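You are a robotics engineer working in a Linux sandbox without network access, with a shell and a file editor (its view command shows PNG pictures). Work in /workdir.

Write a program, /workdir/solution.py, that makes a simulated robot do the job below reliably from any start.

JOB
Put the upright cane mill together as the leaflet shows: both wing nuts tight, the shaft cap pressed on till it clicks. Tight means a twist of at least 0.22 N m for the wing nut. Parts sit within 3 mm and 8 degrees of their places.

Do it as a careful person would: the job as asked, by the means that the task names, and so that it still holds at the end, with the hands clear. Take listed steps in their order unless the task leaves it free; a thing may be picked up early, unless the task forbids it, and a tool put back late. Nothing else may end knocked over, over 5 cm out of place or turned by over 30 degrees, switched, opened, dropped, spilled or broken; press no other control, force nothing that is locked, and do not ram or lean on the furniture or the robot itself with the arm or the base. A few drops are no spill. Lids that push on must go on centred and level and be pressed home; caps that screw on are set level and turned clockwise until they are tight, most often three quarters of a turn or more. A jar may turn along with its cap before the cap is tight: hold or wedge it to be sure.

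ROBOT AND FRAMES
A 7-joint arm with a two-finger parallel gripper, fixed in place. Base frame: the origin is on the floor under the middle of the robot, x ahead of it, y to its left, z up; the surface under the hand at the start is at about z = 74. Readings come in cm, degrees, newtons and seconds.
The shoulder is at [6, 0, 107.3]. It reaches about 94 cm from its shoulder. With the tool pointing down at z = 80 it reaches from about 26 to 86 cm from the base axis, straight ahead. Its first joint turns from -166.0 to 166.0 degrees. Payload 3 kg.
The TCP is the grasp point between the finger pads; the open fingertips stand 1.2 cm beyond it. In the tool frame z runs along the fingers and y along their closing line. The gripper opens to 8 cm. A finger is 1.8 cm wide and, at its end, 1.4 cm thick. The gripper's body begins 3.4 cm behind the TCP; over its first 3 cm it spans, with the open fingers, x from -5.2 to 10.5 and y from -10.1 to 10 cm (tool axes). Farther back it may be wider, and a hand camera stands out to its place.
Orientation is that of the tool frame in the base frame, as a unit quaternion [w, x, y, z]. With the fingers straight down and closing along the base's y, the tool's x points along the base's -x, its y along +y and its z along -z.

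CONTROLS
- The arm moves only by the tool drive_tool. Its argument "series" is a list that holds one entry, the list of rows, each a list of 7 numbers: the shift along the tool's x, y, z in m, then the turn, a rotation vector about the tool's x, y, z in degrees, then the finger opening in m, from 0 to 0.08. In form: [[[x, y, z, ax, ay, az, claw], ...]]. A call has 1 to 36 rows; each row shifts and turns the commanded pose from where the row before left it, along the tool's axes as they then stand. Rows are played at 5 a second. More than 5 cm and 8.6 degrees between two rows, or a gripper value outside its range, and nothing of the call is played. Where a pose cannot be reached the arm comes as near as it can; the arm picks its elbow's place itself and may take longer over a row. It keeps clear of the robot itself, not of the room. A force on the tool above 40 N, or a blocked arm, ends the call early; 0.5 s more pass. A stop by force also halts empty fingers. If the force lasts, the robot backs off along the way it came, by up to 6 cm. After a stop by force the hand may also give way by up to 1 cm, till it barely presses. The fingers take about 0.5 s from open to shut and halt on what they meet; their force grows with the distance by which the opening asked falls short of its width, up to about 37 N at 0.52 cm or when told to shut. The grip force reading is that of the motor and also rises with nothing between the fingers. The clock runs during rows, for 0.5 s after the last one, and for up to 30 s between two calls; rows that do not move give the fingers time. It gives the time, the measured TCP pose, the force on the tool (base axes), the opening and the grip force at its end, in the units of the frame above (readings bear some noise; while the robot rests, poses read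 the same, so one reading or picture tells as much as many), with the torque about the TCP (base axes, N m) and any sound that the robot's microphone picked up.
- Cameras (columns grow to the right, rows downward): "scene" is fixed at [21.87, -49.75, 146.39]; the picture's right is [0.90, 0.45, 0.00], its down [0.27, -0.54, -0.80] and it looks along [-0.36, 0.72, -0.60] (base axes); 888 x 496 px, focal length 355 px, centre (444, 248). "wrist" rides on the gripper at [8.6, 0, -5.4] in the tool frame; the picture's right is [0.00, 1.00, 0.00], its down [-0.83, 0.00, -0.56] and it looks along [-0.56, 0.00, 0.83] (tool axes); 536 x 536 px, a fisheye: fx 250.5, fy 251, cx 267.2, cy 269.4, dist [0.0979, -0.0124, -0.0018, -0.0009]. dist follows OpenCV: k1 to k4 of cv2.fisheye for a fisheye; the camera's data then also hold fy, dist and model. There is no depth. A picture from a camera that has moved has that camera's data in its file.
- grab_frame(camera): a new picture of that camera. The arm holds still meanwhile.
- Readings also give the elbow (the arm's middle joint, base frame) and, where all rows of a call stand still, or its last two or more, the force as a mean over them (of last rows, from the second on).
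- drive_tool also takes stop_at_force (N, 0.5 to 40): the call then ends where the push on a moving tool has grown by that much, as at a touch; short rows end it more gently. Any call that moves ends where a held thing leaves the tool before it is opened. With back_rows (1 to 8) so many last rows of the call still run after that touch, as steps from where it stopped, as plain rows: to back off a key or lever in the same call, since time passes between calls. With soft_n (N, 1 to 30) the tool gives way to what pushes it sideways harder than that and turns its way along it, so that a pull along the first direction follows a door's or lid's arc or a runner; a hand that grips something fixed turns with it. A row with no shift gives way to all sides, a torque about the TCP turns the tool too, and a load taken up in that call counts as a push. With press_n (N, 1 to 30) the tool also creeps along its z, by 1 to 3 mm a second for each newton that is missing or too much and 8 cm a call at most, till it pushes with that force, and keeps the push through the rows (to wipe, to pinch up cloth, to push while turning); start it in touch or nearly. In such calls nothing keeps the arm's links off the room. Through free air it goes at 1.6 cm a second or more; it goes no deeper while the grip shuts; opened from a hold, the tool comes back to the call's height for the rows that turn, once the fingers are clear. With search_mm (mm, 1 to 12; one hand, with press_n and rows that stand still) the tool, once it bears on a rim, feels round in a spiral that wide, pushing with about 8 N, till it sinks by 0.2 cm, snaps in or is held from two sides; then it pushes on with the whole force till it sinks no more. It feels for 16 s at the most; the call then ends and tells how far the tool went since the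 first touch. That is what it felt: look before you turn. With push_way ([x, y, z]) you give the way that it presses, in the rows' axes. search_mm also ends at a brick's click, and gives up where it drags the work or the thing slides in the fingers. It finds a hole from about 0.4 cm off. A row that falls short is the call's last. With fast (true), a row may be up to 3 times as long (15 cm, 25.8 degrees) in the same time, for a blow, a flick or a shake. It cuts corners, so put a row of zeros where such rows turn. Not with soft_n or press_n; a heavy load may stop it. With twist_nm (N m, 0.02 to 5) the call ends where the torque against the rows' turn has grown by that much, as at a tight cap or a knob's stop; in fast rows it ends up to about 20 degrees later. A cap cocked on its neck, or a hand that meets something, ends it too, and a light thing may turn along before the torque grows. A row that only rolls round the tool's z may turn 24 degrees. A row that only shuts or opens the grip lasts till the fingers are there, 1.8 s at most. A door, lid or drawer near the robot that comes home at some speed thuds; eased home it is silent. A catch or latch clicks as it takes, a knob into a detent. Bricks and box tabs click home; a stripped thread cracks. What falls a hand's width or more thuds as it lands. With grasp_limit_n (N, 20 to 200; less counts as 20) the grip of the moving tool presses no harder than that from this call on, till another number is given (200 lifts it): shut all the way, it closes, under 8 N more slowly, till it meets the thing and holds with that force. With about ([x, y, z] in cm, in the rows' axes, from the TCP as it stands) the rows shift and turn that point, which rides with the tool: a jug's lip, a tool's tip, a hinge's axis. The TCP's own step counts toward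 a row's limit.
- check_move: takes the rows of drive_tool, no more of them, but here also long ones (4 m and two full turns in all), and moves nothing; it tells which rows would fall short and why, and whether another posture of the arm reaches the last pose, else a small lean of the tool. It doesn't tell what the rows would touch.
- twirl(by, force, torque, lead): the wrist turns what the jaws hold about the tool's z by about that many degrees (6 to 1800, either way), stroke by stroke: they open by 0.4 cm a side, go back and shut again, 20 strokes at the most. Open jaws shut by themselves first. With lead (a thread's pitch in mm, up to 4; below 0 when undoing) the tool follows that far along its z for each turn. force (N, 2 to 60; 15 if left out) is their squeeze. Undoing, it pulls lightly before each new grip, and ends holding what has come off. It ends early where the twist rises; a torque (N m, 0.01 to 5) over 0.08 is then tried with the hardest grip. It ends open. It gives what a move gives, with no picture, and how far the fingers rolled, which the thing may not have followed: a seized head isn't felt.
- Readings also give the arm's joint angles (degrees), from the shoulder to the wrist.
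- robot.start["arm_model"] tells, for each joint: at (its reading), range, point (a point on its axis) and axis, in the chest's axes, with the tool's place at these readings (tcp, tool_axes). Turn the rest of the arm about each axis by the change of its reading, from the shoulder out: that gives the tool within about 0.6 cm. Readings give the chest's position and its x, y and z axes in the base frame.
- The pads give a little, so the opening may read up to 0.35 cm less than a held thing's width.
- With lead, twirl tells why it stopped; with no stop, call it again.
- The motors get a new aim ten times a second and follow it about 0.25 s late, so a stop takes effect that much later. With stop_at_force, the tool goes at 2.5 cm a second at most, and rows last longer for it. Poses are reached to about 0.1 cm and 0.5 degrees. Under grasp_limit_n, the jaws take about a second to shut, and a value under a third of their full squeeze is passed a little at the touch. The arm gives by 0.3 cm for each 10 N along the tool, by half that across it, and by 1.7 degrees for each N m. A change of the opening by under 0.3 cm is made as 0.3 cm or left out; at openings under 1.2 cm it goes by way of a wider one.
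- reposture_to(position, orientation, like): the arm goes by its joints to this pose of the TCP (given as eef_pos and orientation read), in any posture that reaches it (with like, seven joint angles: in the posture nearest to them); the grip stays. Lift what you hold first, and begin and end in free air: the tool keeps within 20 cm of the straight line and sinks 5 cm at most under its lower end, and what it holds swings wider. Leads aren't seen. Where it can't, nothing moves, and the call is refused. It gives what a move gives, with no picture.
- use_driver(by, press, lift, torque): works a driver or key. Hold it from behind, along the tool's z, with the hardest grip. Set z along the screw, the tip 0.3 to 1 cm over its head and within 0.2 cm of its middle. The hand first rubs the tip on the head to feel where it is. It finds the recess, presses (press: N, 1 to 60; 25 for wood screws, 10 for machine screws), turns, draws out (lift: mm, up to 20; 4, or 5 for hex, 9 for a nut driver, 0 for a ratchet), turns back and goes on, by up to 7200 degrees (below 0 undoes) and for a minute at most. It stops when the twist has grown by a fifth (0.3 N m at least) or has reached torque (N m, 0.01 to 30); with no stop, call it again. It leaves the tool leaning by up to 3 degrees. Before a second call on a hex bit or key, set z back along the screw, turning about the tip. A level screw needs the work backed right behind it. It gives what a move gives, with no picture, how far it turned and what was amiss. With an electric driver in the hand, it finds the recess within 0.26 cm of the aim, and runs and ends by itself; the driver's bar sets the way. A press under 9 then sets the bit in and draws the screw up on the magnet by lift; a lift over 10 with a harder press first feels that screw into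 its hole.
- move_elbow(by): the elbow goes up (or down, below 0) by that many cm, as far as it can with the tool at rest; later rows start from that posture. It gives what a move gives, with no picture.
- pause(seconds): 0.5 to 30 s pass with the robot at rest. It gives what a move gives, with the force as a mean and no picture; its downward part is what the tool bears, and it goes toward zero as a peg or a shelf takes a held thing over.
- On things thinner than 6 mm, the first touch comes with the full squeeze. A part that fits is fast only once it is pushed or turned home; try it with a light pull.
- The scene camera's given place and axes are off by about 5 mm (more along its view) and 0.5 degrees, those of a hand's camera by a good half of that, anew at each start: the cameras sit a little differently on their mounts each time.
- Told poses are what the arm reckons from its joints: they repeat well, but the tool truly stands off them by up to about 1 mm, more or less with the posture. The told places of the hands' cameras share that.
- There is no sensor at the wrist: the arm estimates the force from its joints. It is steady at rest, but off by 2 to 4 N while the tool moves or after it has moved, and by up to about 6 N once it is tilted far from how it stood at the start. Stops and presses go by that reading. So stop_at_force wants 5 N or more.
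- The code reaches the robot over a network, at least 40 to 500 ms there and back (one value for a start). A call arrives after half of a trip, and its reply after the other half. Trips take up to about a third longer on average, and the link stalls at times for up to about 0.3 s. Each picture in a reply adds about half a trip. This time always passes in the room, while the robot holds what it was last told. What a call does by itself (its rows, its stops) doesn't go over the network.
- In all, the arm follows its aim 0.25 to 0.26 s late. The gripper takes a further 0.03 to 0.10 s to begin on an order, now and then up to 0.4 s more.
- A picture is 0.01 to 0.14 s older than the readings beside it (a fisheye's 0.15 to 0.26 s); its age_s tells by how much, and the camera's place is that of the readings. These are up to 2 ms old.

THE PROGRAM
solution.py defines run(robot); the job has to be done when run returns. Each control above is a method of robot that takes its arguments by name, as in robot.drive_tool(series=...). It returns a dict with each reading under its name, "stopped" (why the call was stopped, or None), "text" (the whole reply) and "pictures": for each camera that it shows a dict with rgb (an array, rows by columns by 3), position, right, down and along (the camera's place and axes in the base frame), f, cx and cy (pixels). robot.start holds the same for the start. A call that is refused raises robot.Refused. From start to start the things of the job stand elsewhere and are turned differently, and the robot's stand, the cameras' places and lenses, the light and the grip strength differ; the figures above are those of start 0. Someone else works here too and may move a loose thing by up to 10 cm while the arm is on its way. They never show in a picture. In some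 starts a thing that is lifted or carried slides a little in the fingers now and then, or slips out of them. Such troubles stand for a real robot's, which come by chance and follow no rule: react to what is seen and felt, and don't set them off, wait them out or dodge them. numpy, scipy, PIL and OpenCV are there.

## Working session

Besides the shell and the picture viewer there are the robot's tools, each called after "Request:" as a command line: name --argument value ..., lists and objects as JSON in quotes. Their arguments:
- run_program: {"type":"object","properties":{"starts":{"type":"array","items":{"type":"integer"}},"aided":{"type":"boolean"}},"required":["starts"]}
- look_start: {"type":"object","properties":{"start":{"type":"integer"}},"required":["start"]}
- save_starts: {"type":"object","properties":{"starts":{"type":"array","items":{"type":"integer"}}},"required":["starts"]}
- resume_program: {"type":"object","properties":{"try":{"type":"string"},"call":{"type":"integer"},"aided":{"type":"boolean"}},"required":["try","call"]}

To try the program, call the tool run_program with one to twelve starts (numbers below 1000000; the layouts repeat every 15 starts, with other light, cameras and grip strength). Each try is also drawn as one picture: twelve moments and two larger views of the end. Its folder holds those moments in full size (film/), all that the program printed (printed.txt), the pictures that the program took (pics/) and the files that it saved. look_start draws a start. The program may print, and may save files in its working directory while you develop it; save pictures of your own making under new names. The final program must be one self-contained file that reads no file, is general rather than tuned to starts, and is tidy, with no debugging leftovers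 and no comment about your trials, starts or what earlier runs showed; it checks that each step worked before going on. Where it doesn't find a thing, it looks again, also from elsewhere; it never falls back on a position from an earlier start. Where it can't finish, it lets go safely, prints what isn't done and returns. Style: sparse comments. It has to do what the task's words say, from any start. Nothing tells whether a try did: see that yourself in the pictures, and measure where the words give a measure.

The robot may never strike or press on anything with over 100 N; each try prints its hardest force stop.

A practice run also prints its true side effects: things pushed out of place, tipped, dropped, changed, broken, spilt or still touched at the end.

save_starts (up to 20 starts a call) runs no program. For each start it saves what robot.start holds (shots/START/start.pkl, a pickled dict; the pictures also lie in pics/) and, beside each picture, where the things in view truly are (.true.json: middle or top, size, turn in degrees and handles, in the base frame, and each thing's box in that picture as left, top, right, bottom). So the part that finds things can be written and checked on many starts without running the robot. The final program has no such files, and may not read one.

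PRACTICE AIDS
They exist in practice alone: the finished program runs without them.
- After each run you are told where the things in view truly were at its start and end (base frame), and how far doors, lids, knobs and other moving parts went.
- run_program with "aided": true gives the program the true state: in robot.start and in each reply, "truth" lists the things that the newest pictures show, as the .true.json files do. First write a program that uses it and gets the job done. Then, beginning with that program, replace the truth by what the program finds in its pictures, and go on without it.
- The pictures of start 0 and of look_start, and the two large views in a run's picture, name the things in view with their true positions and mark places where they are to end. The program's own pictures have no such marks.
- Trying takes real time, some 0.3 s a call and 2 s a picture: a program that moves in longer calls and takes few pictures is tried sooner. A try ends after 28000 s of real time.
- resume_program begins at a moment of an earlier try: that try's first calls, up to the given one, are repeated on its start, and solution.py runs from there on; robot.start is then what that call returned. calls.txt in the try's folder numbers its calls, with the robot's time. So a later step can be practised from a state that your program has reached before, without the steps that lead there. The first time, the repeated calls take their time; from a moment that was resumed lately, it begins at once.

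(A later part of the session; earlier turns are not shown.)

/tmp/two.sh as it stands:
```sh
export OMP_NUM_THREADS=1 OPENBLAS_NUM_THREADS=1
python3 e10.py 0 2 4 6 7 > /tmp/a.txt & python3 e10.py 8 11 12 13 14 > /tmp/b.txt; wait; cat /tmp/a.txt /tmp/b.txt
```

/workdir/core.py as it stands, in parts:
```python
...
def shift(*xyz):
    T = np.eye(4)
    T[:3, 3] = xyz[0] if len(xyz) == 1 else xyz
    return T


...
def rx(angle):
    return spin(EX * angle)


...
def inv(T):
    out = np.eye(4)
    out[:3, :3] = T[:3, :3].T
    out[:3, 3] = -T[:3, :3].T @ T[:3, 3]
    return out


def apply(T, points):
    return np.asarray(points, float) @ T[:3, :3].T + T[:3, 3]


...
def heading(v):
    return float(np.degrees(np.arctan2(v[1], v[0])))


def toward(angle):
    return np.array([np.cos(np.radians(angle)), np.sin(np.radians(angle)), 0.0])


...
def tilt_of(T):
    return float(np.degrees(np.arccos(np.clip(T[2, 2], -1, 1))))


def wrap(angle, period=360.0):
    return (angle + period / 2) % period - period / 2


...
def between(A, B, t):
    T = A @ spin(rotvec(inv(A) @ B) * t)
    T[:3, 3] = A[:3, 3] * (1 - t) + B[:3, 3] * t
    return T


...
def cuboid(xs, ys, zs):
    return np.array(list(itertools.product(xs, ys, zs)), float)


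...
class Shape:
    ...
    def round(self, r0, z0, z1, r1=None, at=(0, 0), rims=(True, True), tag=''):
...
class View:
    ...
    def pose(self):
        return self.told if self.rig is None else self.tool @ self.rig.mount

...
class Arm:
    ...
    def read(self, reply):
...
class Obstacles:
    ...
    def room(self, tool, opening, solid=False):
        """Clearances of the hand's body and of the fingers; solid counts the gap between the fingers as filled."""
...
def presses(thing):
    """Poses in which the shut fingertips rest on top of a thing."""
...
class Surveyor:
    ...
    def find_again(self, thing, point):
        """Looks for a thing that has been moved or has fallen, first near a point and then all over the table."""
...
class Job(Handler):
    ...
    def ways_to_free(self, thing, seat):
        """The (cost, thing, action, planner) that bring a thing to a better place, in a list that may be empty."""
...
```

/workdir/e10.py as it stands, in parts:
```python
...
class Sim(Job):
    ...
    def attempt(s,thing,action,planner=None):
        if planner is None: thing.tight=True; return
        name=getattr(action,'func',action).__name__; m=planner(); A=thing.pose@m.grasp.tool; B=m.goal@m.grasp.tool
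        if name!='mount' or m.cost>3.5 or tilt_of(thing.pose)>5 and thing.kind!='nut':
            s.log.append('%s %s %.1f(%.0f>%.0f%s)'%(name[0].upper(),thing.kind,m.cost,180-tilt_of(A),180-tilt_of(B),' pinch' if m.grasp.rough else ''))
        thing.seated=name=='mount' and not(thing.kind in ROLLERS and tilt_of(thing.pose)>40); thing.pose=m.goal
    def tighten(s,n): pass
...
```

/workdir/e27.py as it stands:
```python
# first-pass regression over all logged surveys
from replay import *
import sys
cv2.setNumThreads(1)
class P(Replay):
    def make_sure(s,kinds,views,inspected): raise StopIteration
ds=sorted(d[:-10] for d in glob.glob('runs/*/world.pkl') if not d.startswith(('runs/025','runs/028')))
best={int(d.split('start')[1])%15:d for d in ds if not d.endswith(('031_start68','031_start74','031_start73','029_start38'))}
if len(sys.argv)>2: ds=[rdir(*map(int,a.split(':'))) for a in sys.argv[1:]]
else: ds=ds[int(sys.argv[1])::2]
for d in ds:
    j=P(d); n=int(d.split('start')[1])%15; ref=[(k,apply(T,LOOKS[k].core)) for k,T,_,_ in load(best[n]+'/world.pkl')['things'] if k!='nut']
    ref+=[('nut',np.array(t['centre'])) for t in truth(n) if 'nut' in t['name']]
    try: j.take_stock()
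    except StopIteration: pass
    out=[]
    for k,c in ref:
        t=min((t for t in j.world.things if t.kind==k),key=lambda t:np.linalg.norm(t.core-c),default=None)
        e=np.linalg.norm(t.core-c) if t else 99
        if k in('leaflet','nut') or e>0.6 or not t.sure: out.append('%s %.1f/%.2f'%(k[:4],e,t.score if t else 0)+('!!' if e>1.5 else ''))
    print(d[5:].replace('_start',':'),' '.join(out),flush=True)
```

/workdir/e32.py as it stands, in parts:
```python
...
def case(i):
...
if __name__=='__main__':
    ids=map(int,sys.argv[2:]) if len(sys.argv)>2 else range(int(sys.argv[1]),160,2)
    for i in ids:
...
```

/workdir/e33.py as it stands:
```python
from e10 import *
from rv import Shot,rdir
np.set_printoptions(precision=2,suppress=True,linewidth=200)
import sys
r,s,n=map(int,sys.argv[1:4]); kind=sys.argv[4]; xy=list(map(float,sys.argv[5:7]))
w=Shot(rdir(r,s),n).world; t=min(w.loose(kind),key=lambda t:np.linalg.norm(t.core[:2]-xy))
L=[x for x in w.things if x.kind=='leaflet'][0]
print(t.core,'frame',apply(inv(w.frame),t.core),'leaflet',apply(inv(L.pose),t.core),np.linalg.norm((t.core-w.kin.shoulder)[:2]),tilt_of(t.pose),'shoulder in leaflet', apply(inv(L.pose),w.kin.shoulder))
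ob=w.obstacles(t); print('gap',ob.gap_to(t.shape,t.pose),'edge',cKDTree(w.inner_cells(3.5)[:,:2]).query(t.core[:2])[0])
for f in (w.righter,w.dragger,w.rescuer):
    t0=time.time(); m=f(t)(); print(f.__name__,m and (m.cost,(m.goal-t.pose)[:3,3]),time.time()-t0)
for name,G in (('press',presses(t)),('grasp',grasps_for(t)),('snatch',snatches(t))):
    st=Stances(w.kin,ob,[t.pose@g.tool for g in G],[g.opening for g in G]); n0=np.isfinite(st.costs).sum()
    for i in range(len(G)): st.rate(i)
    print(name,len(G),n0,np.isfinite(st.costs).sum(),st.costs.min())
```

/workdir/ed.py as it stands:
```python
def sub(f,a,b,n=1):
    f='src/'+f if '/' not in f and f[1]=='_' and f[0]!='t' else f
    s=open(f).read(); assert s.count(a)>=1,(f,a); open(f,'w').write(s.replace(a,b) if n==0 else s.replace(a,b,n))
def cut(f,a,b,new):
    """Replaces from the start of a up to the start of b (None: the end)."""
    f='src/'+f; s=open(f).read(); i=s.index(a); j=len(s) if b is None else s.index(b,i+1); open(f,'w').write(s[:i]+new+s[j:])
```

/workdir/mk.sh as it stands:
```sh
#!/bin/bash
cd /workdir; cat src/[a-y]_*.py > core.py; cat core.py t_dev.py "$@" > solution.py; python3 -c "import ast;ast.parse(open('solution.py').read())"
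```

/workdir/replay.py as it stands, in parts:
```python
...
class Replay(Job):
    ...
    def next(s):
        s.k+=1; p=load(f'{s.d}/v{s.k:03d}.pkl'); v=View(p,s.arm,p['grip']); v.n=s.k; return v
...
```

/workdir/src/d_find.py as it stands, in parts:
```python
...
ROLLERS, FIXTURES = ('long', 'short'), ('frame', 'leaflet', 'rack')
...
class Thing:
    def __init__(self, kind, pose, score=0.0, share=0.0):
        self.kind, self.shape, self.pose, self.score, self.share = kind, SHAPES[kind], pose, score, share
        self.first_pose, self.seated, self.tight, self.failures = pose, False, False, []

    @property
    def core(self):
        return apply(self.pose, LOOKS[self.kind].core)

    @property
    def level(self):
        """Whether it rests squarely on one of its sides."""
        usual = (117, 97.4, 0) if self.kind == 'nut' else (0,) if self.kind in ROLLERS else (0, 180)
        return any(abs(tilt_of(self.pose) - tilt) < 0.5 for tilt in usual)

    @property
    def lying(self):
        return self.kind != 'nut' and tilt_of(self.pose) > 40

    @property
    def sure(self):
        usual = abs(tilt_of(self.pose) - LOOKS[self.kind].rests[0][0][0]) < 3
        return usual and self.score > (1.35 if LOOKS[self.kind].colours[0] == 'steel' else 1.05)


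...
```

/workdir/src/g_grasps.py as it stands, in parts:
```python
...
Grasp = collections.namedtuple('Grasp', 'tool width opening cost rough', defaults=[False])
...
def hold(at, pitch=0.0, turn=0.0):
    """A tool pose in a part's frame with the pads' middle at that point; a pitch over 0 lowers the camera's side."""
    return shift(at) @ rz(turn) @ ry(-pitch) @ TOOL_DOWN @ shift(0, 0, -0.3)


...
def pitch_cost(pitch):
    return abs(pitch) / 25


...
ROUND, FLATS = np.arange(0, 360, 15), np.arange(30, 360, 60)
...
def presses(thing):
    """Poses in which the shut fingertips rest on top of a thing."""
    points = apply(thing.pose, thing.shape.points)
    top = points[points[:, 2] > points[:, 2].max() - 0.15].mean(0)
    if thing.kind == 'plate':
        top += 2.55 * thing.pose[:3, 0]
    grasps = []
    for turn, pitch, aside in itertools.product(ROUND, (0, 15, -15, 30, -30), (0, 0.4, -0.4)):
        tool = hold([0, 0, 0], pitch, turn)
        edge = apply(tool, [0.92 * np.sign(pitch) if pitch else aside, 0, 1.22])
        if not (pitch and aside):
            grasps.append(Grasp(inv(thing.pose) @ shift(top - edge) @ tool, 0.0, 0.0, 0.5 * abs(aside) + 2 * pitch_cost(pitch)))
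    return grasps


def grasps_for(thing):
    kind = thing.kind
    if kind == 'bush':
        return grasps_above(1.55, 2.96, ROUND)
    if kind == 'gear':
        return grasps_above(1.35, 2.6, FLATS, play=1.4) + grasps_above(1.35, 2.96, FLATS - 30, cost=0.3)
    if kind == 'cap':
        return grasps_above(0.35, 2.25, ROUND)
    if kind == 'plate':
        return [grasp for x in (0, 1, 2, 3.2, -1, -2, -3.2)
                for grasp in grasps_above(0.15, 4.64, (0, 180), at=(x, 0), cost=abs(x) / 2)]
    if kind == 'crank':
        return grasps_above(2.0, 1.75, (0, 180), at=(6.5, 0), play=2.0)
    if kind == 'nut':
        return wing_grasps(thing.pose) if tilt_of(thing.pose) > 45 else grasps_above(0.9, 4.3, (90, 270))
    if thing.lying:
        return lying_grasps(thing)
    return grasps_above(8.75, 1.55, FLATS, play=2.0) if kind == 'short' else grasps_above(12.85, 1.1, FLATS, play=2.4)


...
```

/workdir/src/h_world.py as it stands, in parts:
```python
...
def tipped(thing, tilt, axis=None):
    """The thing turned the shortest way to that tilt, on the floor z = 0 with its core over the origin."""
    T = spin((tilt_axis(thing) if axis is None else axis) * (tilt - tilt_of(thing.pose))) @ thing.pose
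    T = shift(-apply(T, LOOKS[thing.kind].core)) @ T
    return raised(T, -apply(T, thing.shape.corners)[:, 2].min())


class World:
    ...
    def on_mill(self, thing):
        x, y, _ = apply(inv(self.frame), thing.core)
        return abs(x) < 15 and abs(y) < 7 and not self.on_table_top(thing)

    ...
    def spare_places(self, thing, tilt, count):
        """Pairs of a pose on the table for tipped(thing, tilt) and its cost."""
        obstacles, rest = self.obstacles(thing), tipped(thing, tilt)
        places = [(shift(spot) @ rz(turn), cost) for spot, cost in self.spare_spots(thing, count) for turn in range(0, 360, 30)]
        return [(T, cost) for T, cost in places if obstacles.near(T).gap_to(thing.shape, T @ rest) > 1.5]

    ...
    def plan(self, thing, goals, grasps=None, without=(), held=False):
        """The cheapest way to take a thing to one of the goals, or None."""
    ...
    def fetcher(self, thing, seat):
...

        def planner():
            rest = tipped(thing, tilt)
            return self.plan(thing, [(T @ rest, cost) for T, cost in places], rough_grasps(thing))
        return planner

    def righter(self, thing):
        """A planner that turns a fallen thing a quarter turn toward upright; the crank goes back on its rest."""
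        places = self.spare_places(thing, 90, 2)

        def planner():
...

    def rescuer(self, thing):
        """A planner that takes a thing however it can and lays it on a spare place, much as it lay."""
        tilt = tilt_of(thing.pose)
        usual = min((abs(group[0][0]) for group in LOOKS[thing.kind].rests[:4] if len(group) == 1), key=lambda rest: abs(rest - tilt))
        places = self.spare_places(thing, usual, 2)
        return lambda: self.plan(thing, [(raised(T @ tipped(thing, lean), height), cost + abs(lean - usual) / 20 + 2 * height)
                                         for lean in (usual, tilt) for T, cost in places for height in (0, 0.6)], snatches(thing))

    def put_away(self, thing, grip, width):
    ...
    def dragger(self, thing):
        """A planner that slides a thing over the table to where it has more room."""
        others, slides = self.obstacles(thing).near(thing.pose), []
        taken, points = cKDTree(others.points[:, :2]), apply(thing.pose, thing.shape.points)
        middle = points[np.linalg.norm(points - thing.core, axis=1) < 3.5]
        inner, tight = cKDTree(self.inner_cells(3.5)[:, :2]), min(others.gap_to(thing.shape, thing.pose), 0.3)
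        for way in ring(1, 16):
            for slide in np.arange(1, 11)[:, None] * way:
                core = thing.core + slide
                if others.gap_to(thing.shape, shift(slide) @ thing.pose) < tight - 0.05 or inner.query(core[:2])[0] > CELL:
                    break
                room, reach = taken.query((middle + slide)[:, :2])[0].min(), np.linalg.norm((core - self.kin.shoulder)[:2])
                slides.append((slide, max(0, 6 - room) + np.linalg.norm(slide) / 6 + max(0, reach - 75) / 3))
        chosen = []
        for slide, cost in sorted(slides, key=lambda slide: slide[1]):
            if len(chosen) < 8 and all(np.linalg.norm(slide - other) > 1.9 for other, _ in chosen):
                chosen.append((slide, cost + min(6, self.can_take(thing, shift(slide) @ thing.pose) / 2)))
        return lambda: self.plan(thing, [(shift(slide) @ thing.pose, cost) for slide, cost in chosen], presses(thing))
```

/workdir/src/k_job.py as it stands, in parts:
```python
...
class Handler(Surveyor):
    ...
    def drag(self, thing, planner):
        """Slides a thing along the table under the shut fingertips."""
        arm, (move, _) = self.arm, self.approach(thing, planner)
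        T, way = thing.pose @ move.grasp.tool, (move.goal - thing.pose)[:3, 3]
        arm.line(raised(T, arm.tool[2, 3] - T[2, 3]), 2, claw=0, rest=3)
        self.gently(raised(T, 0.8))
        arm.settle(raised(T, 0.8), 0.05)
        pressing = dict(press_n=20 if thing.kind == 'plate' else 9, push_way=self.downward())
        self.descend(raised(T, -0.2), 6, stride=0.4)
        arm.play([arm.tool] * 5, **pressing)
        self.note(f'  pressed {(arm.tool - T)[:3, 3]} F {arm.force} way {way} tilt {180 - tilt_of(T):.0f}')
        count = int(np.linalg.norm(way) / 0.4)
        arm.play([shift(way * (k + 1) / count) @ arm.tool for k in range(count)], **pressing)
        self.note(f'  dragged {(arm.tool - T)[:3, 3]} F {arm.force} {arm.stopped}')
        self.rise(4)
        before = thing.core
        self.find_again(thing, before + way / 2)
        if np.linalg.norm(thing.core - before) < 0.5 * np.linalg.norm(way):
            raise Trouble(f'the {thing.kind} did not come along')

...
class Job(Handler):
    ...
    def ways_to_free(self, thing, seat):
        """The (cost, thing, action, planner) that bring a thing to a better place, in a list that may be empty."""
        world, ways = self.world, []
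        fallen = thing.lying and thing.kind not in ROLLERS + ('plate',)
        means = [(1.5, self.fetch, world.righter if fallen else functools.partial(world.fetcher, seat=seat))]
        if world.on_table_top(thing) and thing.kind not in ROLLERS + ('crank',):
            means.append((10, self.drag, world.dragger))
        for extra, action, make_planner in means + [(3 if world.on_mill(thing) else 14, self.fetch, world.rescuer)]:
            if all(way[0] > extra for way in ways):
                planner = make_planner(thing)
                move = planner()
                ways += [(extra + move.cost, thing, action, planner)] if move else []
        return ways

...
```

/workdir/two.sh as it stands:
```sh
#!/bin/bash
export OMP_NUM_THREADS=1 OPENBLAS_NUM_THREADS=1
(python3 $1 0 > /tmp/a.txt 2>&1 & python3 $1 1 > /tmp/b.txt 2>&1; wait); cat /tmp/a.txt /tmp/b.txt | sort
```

View /workdir/v/a.png

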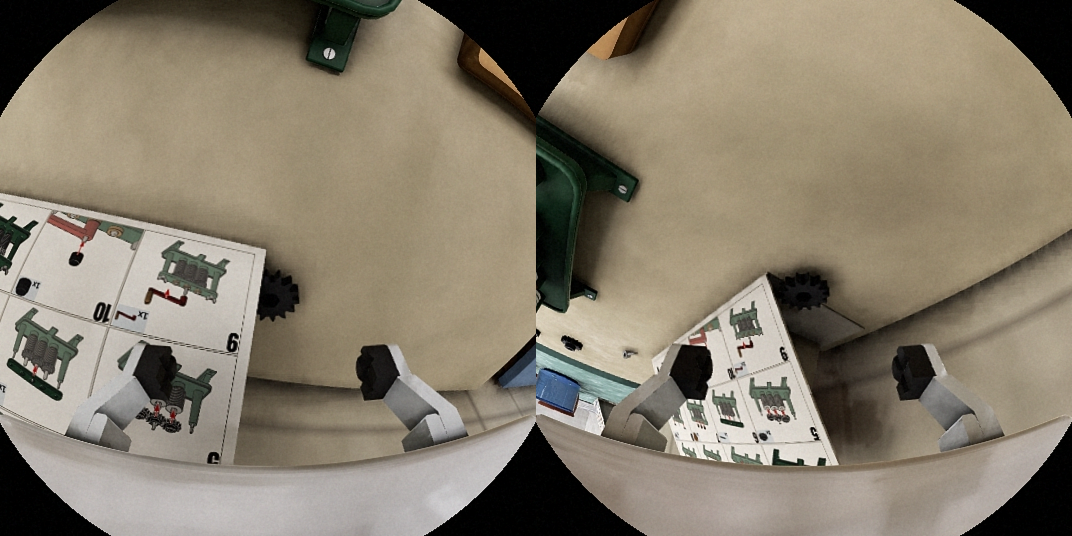

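```bash
cd /workdir && python3 - <<'E'
from ed import *
cut('g_grasps.py',"    grasps = []\n    for turn, pitch, aside in itertools.product(ROUND, (0, 15","def grasps_for",'''    grasps, tips = [], cuboid((-0.92, 0.92), (-1.3, 1.3), (1.22,))
    for turn, pitch, roll in itertools.product(ROUND, (0, 15, -15, 30, -30, 45, -45, -60), (0, 13, -13, 26, -26)):
        tool = hold([0, 0, 0], pitch, turn) @ rx(roll)
        ends = apply(tool, tips)
        lowest = ends[ends[:, 2] < ends[:, 2].min() + 0.01].mean(0)
        for aside in (0, 0.4, -0.4) if pitch == roll == 0 else (0,):
            cost = 0.5 * abs(aside) + 2 * pitch_cost(pitch) + abs(roll) / 5
            grasps.append(Grasp(inv(thing.pose) @ shift(top - lowest + toward(turn) * aside) @ tool, 0.0, 0.0, cost))
    return grasps


''')
E
./mk.sh; python3 e33.py 33 93 110 gear 51.5 68.2; python3 e33.py 32 80 122 bush 34.9 73.7
```

```text
[51.58 68.15 74.96] frame [-12.81  27.67   0.98] leaflet [-22.53   4.35   0.96] 81.97279959542811 179.7149473019291 shoulder in leaflet [ -6.01 -75.94  33.3 ]
gap -0.4940137668838105 edge 0.14394197796587002
righter None 3.780900716781616
dragger (np.float64(17.548462558339267), array([-10.,   0.,   0.])) 3.112046480178833
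rescuer None 5.675605297088623
press 1008 352 7 1.6072359023358416
grasp 108 0 0 inf
snatch 2212 699 0 inf
[34.93 73.66 75.34] frame [-8.44 14.79  1.35] leaflet [-10.22  -7.02   1.34] 79.14292986757879 0.0 shoulder in leaflet [ 24.59 -78.1   33.32]
gap 3.0 edge 0.19567255079642346
righter None 1.0758237838745117
dragger (np.float64(11.171847268734682), array([ 2.3 , -5.54,  0.  ])) 13.255132913589478
rescuer None 5.335022926330566
press 1008 518 74 1.2200624510572793
grasp 216 119 1 26.21589007373694
snatch 1800 1020 0 inf
```

```bash
cd /workdir && python3 - <<'E'
from ed import *
cut('h_world.py',"        return lambda: self.plan(thing, [(shift(slide) @ thing.pose, cost) for slide, cost in chosen], presses(thing))",None,'''
        def planner():
            goals = [(shift(slide) @ thing.pose, cost) for slide, cost in chosen]
            while move := self.plan(thing, goals, presses(thing)):
                if all(min(others.room(between(thing.pose, move.goal, t) @ move.grasp.tool, 0)) > 0 for t in (0.25, 0.5, 0.75)):
                    return move
                goals = [goal for goal in goals if goal[0] is not move.goal]
        return planner
''')
E
./mk.sh; sed -i 's/range(int(sys.argv\[1\]),160,2)/range(72+int(sys.argv[1]),190,2)/' e32.py; (timeout 1700 ./two.sh e32.py > /tmp/o.txt &) ; sleep 575; wc -l /tmp/a.txt /tmp/b.txt
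```

```text
  38 /tmp/a.txt
  16 /tmp/b.txt
  54 total
```

```bash
cd /workdir && python3 - <<'E'
import glob,re
for f in sorted(glob.glob('runs/0[23]*/log.txt')):
    if '032_' in f: continue
    L=[l for l in open(f).read().split('\n') if 'travel' not in l and 'elbow' not in l]
    for i,l in enumerate(L):
        if 'looking for' in l and ('seen' in L[i-1]) and not any('TROUBLE' in x for x in L[max(0,i-5):i]):
            c=next((x for x in L[i:i+8] if 'close (' in x),'')
            print(f[5:17],L[i-1][5:20],L[i-1][-22:],'|',l[5:].replace('looking for the',''),c[12:60].replace('array',''))
E
sleep 420; wc -l /tmp/a.txt /tmp/b.txt
```

```text
027_start20/   seen plate mo share 0.58 colour 0.05 |  plate near [18.2 43.5 74.7] 
027_start20/   seen plate mo share 0.60 colour 0.04 |  plate near [18.1 43.5 74.7] 
027_start20/   seen plate mo share 0.55 colour 0.04 |  plate near [18.1 43.5 74.7] 
027_start20/   seen plate mo share 0.59 colour 0.08 |  plate near [18.2 43.5 74.7] 
027_start20/   seen plate mo share 0.59 colour 0.05 |  plate near [18.2 43.5 74.7] 
027_start20/   seen plate mo share 0.56 colour 0.03 |  plate near [18.2 43.5 74.7] 
027_start20/   seen plate mo share 0.59 colour 0.06 |  plate near [18.2 43.5 74.7] 
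027_start20/   seen plate mo share 0.60 colour 0.04 |  plate near [18.2 43.5 74.7] 
027_start20/   seen plate mo share 0.60 colour 0.03 |  plate near [18.2 43.5 74.7] 
027_start20/   seen plate mo share 0.57 colour 0.05 |  plate near [18.2 43.5 74.7] 
027_start20/   seen plate mo share 0.59 colour 0.04 |  plate near [18.1 43.5 74.7] 
027_start20/   seen plate mo share 0.61 colour 0.05 |  plate near [18.2 43.5 74.7] 
027_start20/   seen plate mo share 0.59 colour 0.04 |  plate near [18.2 43.5 74.7] 
027_start20/   seen plate mo share 0.62 colour 0.05 |  plate near [18.2 43.5 74.7] 
027_start20/   seen plate mo share 0.60 colour 0.09 |  plate near [18.2 43.5 74.7] 
027_start20/   seen plate mo share 0.61 colour 0.01 |  plate near [18.2 43.5 74.7] 
027_start20/   seen plate mo share 0.59 colour 0.06 |  plate near [18.2 43.5 74.7] 
027_start20/   seen plate mo share 0.59 colour 0.07 |  plate near [18.2 43.5 74.7] 
027_start20/   seen plate mo share 0.59 colour 0.06 |  plate near [18.1 43.5 74.7] 
027_start20/   seen plate mo share 0.58 colour 0.04 |  plate near [18.2 43.5 74.7] 
027_start20/   seen plate mo share 0.59 colour 0.05 |  plate near [18.2 43.5 74.7] 
027_start20/   seen plate mo share 0.58 colour 0.04 |  plate near [18.2 43.5 74.7] 
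027_start20/   seen plate mo share 0.58 colour 0.09 |  plate near [18.2 43.5 74.7] 
027_start20/   seen plate mo share 0.57 colour 0.02 |  plate near [18.1 43.5 74.7] 
027_start20/   seen plate mo share 0.59 colour 0.05 |  plate near [18.2 43.5 74.7] 
027_start20/   seen plate mo share 0.59 colour 0.03 |  plate near [18.2 43.5 74.7] 
027_start20/   seen plate mo share 0.58 colour 0.05 |  plate near [18.2 43.5 74.7] 
027_start20/   seen plate mo share 0.60 colour 0.07 |  plate near [18.1 43.5 74.7] 
027_start20/   seen plate mo share 0.60 colour 0.10 |  plate near [18.2 43.5 74.7] 
027_start20/   seen plate mo share 0.58 colour 0.04 |  plate near [18.2 43.5 74.7] 
027_start20/   seen plate mo share 0.60 colour 0.04 |  plate near [18.2 43.4 74.7] 
027_start20/   seen plate mo share 0.62 colour 0.09 |  plate near [18.2 43.5 74.7] 
027_start20/   seen plate mo share 0.60 colour 0.04 |  plate near [18.2 43.5 74.7] 
027_start20/   seen plate mo share 0.57 colour 0.03 |  plate near [18.2 43.5 74.7] 
027_start20/   seen plate mo share 0.58 colour 0.02 |  plate near [18.2 43.5 74.7] 
027_start20/   seen plate mo share 0.61 colour 0.03 |  plate near [18.2 43.5 74.7] 
027_start20/   seen plate mo share 0.57 colour 0.00 |  plate near [18.2 43.5 74.7] 
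027_start24/   seen bush mov share 0.38 colour 0.67 |  cap near [58.  16.6 75. ] 
027_start24/   seen short mo share 0.56 colour 0.43 |  crank near [62.3 53.8 79.5] 
029_start38/   seen nut move share 0.36 colour 0.00 |  nut near [68.2 10.  74.7] 
029_start38/   seen nut move share 0.49 colour 0.00 |  nut near [68.2  9.6 74.7] 
029_start38/   seen nut move share 0.49 colour 0.00 |  nut near [68.2  9.7 74.7] 
029_start38/   seen nut move share 0.44 colour 0.00 |  nut near [68.2  9.8 74.7] 
029_start38/   seen nut move share 0.00 colour 0.00 |  nut near [68.   9.9 74.7] 
029_start38/   seen nut move share 0.38 colour 0.00 |  nut near [68.2 10.  74.7] 
029_start38/   seen nut move share 0.46 colour 0.00 |  nut near [68.2  9.6 74.7] 
029_start38/   seen nut move share 0.56 colour 0.00 |  nut near [68.3  9.8 74.7] 
029_start38/   seen nut move share 0.52 colour 0.00 |  nut near [68.3  9.8 74.7] 
029_start38/   seen nut move share 0.51 colour 0.00 |  nut near [68.2  9.8 74.7] 
029_start38/   seen nut move share 0.48 colour 0.00 |  nut near [68.2 10.  74.7] 
029_start38/   seen nut move share 0.61 colour 0.00 |  nut near [68.3  9.8 74.7] 
029_start38/   seen nut move share 0.43 colour 0.00 |  nut near [68.2 10.3 74.7] 
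029_start38/   seen nut move share 0.51 colour 0.00 |  nut near [68.2  9.8 74.7] 
029_start38/   seen nut move share 0.41 colour 0.00 |  nut near [68.1 10.1 74.7] 
029_start38/   seen nut move share 0.37 colour 0.00 |  nut near [68.1 10.1 74.7] 
029_start38/   seen nut move share 0.59 colour 0.00 |  nut near [68.2  9.7 74.7] 
029_start38/   seen nut move share 0.44 colour 0.00 |  nut near [68.1 10.3 74.7] 
029_start38/   seen nut move share 0.35 colour 0.00 |  nut near [68.2 10.  74.7] 
029_start38/   seen nut move share 0.22 colour 0.34 |  nut near [83.4  6.8 74.7] 
029_start38/   seen nut move share 0.16 colour 0.33 |  nut near [85.5  3.3 74.7] 
029_start38/   seen nut move share 0.15 colour 0.59 |  nut near [84.9  3.5 74.7] 
029_start43/   seen gear mov share 0.01 colour 0.00 |  gear near [51.9 -1.4 75.1] 
030_start47/   seen bush mov share 0.01 colour 0.00 |  bush near [ 52.  -52.3  75.3]  (([ 46.6, -55.1,  75.3]), 0, '1.57 0.55')
030_start53/   seen nut move share 0.13 colour 0.47 |  nut near [68.7 10.  74.7]  (([68.7, 10. , 74.7]), 117, '1.33 0.46')
030_start55/   seen bush mov share 0.01 colour 0.00 |  bush near [47.2 16.4 75.3]  (([47.2, 21.8, 75.3]), 0, '1.55 0.53')
030_start55/   seen short mo share 0.42 colour 1.00 |  cap near [67.2 23.1 75. ]  (([67.2, 23. , 75. ]), 0, '1.40 0.57')
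031_start60/   seen bush mov share 0.02 colour 0.00 |  bush near [47.3 36.7 75.3]  (([51.4, 31.9, 75.3]), 0, '1.74 0.72')
031_start67/   seen bush mov share 0.02 colour 0.00 |  bush near [ 62.2 -27.4  75.3]  (([ 58.8, -23. ,  75.3]), 0, '1.58 0.63')
031_start68/   seen nut move share 0.02 colour 0.00 |  nut near [81.8 33.6 74.7]  (([89.3, 37.6, 74.7]), 117, '0.92 0.15')
031_start70/   seen bush mov share 0.01 colour 0.00 |  bush near [51.7 24.6 75.3]  (([44.8, 25. , 75.3]), 0, '1.66 0.71')
031_start70/   seen nut move share 0.28 colour 0.27 |  nut near [75.1 10.1 74.8]  (([75.2, 10.1, 74.8]), 97, '0.91 0.39')
033_start88/   seen bush mov share 0.04 colour 0.00 |  bush near [ 68.  -18.8  75.3]  (([ 60.7, -14.6,  75.3]), 0, '1.50 0.57') 
033_start89/   seen bush mov share 0.01 colour 0.00 |  bush near [48.2 13.2 75.3]  (([48.5,  7.8, 75.3]), 0, '1.69 0.69') vie
033_start90/   seen bush mov share 0.01 colour 0.00 |  bush near [54.4 37.8 75.3]  (([48.7, 32.5, 75.3]), 0, '1.60 0.58') vie
033_start94/   seen nut move share 0.14 colour 0.58 |  nut near [66.2 -4.1 74.8]  (([65.6, -2.8, 74.8]), 97, '1.40 0.50') vi
033_start95/   seen bush mov share 0.01 colour 0.00 |  bush near [55.3 36.  75.3]  (([48.4, 32.8, 75.3]), 0, '1.73 0.69') vie
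  59 /tmp/a.txt
  38 /tmp/b.txt
  97 total
```

```bash
cd /workdir && sleep 400; wc -l /tmp/a.txt /tmp/b.txt | tail -1; cat /tmp/a.txt /tmp/b.txt | grep 'FAIL\|Error' | cut -c1-170; echo; cat /tmp/a.txt /tmp/b.txt | grep -v FAIL | grep ' D \| [0-9][0-9]\.[0-9](' | cut -c1-170
```

```text
 109 total
110 L8 crank#15 [11. 15.] r71 tilt 90 t26 F crank 2.2(25>25 pinch) | F crank 1.8(25>25 pinch) | F crank 1.8(25>25 pinch) | F crank 1.8(25>25 pinch) | F crank 1.8(25>25 pi
138 L9 plate#9 [-3. -4.] r66 tilt 0 t45 F cap 0.8(0>0) | FAIL
158 L6 cap#16 [-5. -3.] r58 tilt 0 t23 FAIL
 89 L12 plate#9 [1. 1.] r61 tilt 0 t31 FAIL
101 L4 cap#16 [12. 12.] r70 tilt 90 t100 F cap 3.3(25>25 pinch) | F cap 1.7(25>25 pinch) | F cap 1.7(25>25 pinch) | F cap 1.7(25>25 pinch) | F cap 1.7(25>25 pinch) | F ca
119 L6 cap#16 [-2. -0.] r59 tilt 180 t25 FAIL
133 L7 cap#16 [-2. -7.] r46 tilt 0 t25 FAIL
147 L0 cap#16 [-0. -5.] r60 tilt 180 t36 FAIL
149 L4 bush#1 [22.  2.] r61 tilt 70 t141 D bush 6.2(0>0) | D bush 6.2(0>0) | D bush 6.2(0>0) | D bush 6.2(0>0) | D bush 6.2(0>0) | D bush 6.2(0>0) | D bush 6.2(0>0) | D b

112 L2 bush#1 [  5. -11.] r53 tilt 70 t26 D bush 6.6(0>0) | F bush 4.4(20>35 pinch) | M bush 1.0(5>10)
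114 L2 bush#12 [ 6. -7.] r56 tilt 70 t28 D bush 9.1(45>45) | F bush 1.3(45>25 pinch)
134 L11 cap#16 [ 4. -8.] r50 tilt 180 t84 D cap 9.6(0>0) | F cap 3.1(30>45 pinch) | F cap 1.8(0>15 pinch) | F cap 5.6(20>55 pinch) | M cap 0.9(5>20)
140 L9 bush#11 [ 8. 20.] r86 tilt 70 t26 D bush 42.2(46>46) | F bush 4.8(50>50 pinch) | F bush 1.6(20>50 pinch)
142 L0 bush#0 [4. 7.] r70 tilt 70 t20 D bush 4.4(0>0) | F bush 3.7(20>50 pinch)
162 L7 bush#1 [16. -0.] r51 tilt 70 t20 D bush 7.5(15>15) | F bush 3.9(20>50 pinch)
172 L5 bush#2 [ 15. -10.] r49 tilt 70 t21 D bush 5.8(0>0) | F bush 4.6(35>27 pinch) | M bush 1.0(2>10)
 77 L0 nut#13 [15.  4.] r67 tilt 0 t11 D nut 6.0(60>60)
 79 L1 crank#15 [ 1. 12.] r71 tilt 90 t5 F crank 23.3(25>25 pinch) | F crank 2.8(20>70 pinch)
 85 L10 bush#0 [-3. -7.] r51 tilt 70 t47 D bush 11.1(0>0) | D bush 11.1(0>0) | F bush 6.7(25>25 pinch) | F bush 0.7(30>40 pinch)
121 L4 bush#10 [-14.   2.] r64 tilt 180 t71 D bush 16.0(60>60) | F bush 3.5(30>45 pinch) | F bush 1.2(0>15 pinch) | F bush 4.5(20>55 pinch) | M bush 3.1(25>40)
123 L0 bush#11 [ 7. -8.] r55 tilt 70 t24 D bush 6.7(0>0) | F bush 3.4(0>55 pinch) | M bush 0.9(15>0)
137 L7 nut#14 [ 7. -7.] r45 tilt 117 t37 D nut 12.2(45>45) | F nut 3.3(15>15 pinch)
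```

```bash
cd /workdir && pkill -f e32.py; cat > e36.py <<'E'
from e32 import *
np.set_printoptions(precision=1,suppress=True,linewidth=200)
for i in map(int,sys.argv[1:]):
    n,w,t,seat=case(i); s=Sim(w)
    for _ in range(3):
        ws=s.ways_to_free(t,seat); print(i,t.kind,apply(inv(w.frame),t.core),'r%.0f'%np.linalg.norm((t.core-w.kin.shoulder)[:2]),round(tilt_of(t.pose)),'axis vs radial %.0f'%wrap(heading(t.pose[:3,0 if t.kind=='crank' else 2])-heading(t.core-w.kin.shoulder)),[(round(x[0],1),x[3].__qualname__.split('.')[1]) for x in ws],flush=True)
        way=min(ws,key=lambda x:x[0]); t.pose=way[3]().goal
E
(python3 e36.py 110 101 > /tmp/a.txt & python3 e36.py 149 > /tmp/b.txt; wait); cat /tmp/a.txt /tmp/b.txt
```

```text
110 crank [10.8 15.   1.3] r71 90 axis vs radial 93 [(np.float64(16.2), 'rescuer')]
110 crank [25.6  8.7  1.3] r66 90 axis vs radial 166 [(np.float64(15.8), 'rescuer')]
110 crank [25.6  8.7  1.3] r66 90 axis vs radial 166 [(np.float64(15.8), 'rescuer')]
101 cap [12.3 12.4  1.2] r70 90 axis vs radial 113 [(np.float64(22.2), 'dragger'), (np.float64(17.3), 'rescuer')]
101 cap [28.8  3.7  1.2] r65 90 axis vs radial 68 [(np.float64(17.8), 'dragger'), (np.float64(15.7), 'rescuer')]
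101 cap [28.8  3.7  1.2] r65 90 axis vs radial 128 [(np.float64(17.9), 'dragger'), (np.float64(15.7), 'rescuer')]
149 bush [22.1  1.7  1.4] r61 70 axis vs radial 54 [(np.float64(30.6), 'righter'), (np.float64(16.2), 'dragger'), (np.float64(16.5), 'rescuer')]
149 bush [22.8  2.4  1.4] r62 70 axis vs radial 55 [(np.float64(32.0), 'righter'), (np.float64(16.2), 'dragger'), (np.float64(16.5), 'rescuer')]
149 bush [23.5  3.1  1.4] r63 70 axis vs radial 55 [(np.float64(34.5), 'righter'), (np.float64(16.2), 'dragger'), (np.float64(16.5), 'rescuer')]
```

```bash
cd /workdir && python3 - <<'E'
from ed import *
sub('h_world.py','''        places = self.spare_places(thing, usual, 2)
        return lambda''','''        places = self.spare_places(thing, usual, 2)
        if thing.fallen:
            places = [(T, cost + self.righting_cost(thing, T @ tipped(thing, usual))) for T, cost in places[::2]]
        return lambda''')
sub('h_world.py','''    def rescuer(self, thing):''','''    def righting_cost(self, thing, pose):
        ghost, world = copy.copy(thing), copy.copy(self)
        ghost.pose, world.things = pose, [other for other in self.things if other is not thing]
        move = world.righter(ghost)()
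        return min(move.cost, 12) / 2 if move else 8

    def rescuer(self, thing):''')
sub('d_find.py','''    @property
    def sure(self):''','''    @property
    def fallen(self):
        """Whether it has to be set upright before it can go in."""
        return self.lying and self.kind not in ROLLERS + ('plate',)

    @property
    def sure(self):''')
sub('d_find.py',"self.first_pose, self.seated, self.tight, self.failures = pose, False, False, []","self.first_pose, self.seated, self.tight, self.failures, self.drags = pose, False, False, [], 0")
sub('k_job.py','''        fallen = thing.lying and thing.kind not in ROLLERS + ('plate',)
''','')
sub('k_job.py','world.righter if fallen else','world.righter if thing.fallen else')
sub('k_job.py','means.append((10, self.drag, world.dragger))','means.append((10 + 4 * thing.drags, self.drag, world.dragger))')
sub('k_job.py','(3 if world.on_mill(thing) else 14, self.fetch','(3 if world.on_mill(thing) else 9 if thing.fallen else 14, self.fetch')
sub('k_job.py','''        before = thing.core
        self.find_again(thing, before + way / 2)''','''        before, thing.drags = thing.core, thing.drags + 1
        self.find_again(thing, before + way / 2)''')
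sub('./e10.py',"thing.pose=m.goal","thing.pose=m.goal; thing.drags+=name=='drag'")
E
./mk.sh; export OMP_NUM_THREADS=1;  (python3 e32.py 0 110 101 7 > /tmp/a.txt 2>&1 & python3 e32.py 0 149 20 28 > /tmp/b.txt 2>&1; wait); cat /tmp/a.txt /tmp/b.txt
```

```text
110 L8 crank#15 [11. 15.] r71 tilt 90 t14 F crank 3.2(0>0 pinch) | F crank 1.1(45>45 pinch)
101 L4 cap#16 [12. 12.] r70 tilt 90 t60 F cap 5.6(25>25 pinch) | F cap 2.0(30>45 pinch) | M cap 1.4(16>30)
  7 L14 bush#10 [-2. -8.] r51 tilt 70 t59 D bush 12.8(20>20) | F bush 3.4(45>25 pinch)
149 L4 bush#1 [22.  2.] r61 tilt 70 t53 F bush 3.7(25>25 pinch) | F bush 1.8(45>25 pinch)
 20 L13 short#4 [-17.  19.] r83 tilt 90 t65 F short 32.3(25>25 pinch) | M short 1.6(36>54)
 28 L9 nut#14 [-3. 21.] r90 tilt 117 t10 FAIL
```

```bash
cd /workdir && sed -i "s/^if len(sys.argv)>2: ds=.*/ds=[d for d in ds if d>='runs\/030']\n&/; s/'029_start38'))/'029_start38','033_start93'))/" e27.py && sed -i "s/if k in('leaflet','nut') or e>0.6 or not t.sure/if e>0.6 or not t.sure and k!='nut'/" e27.py && (timeout 1500 ./two.sh e27.py > /tmp/o.txt &); sleep 570; cat /tmp/a.txt /tmp/b.txt | wc -l
```

```text
28
```

```bash
cd /workdir && sleep 100; cat /tmp/a.txt /tmp/b.txt | sort | cut -c1-150
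```

```text
030:45 
030:47 fram 0.3/0.87 cap 0.2/1.01 shor 0.2/1.33 long 0.3/1.19
030:49 
030:52 shor 0.2/1.56
030:53 fram 0.1/0.98
030:55 shor 0.3/1.32
030:58 long 0.3/1.35
030:59 fram 0.0/1.02 long 0.1/1.46
031:60 fram 0.1/1.00 shor 1.0/1.13
031:62 long 0.1/1.39
031:64 fram 0.1/1.00 cap 0.0/1.02
031:67 shor 0.2/1.46
031:68 
031:70 shor 0.2/1.48
031:73 long 0.2/1.43
031:74 long 0.1/1.38
032:80 fram 0.1/0.97
032:81 fram 0.1/1.02
032:82 shor 0.1/1.55
032:83 
032:84 fram 0.1/1.03 shor 0.2/1.16 shor 0.2/1.26 gear 0.2/1.04 cap 0.1/0.90
032:85 shor 0.1/1.51
032:86 
032:87 
033:88 fram 0.1/1.03 long 0.1/1.40
033:89 long 0.1/1.55
033:90 fram 0.1/0.99
033:91 long 0.2/1.47
033:92 fram 0.1/1.02 long 0.1/1.40
033:93 long 0.2/1.56
033:94 
033:95 
```

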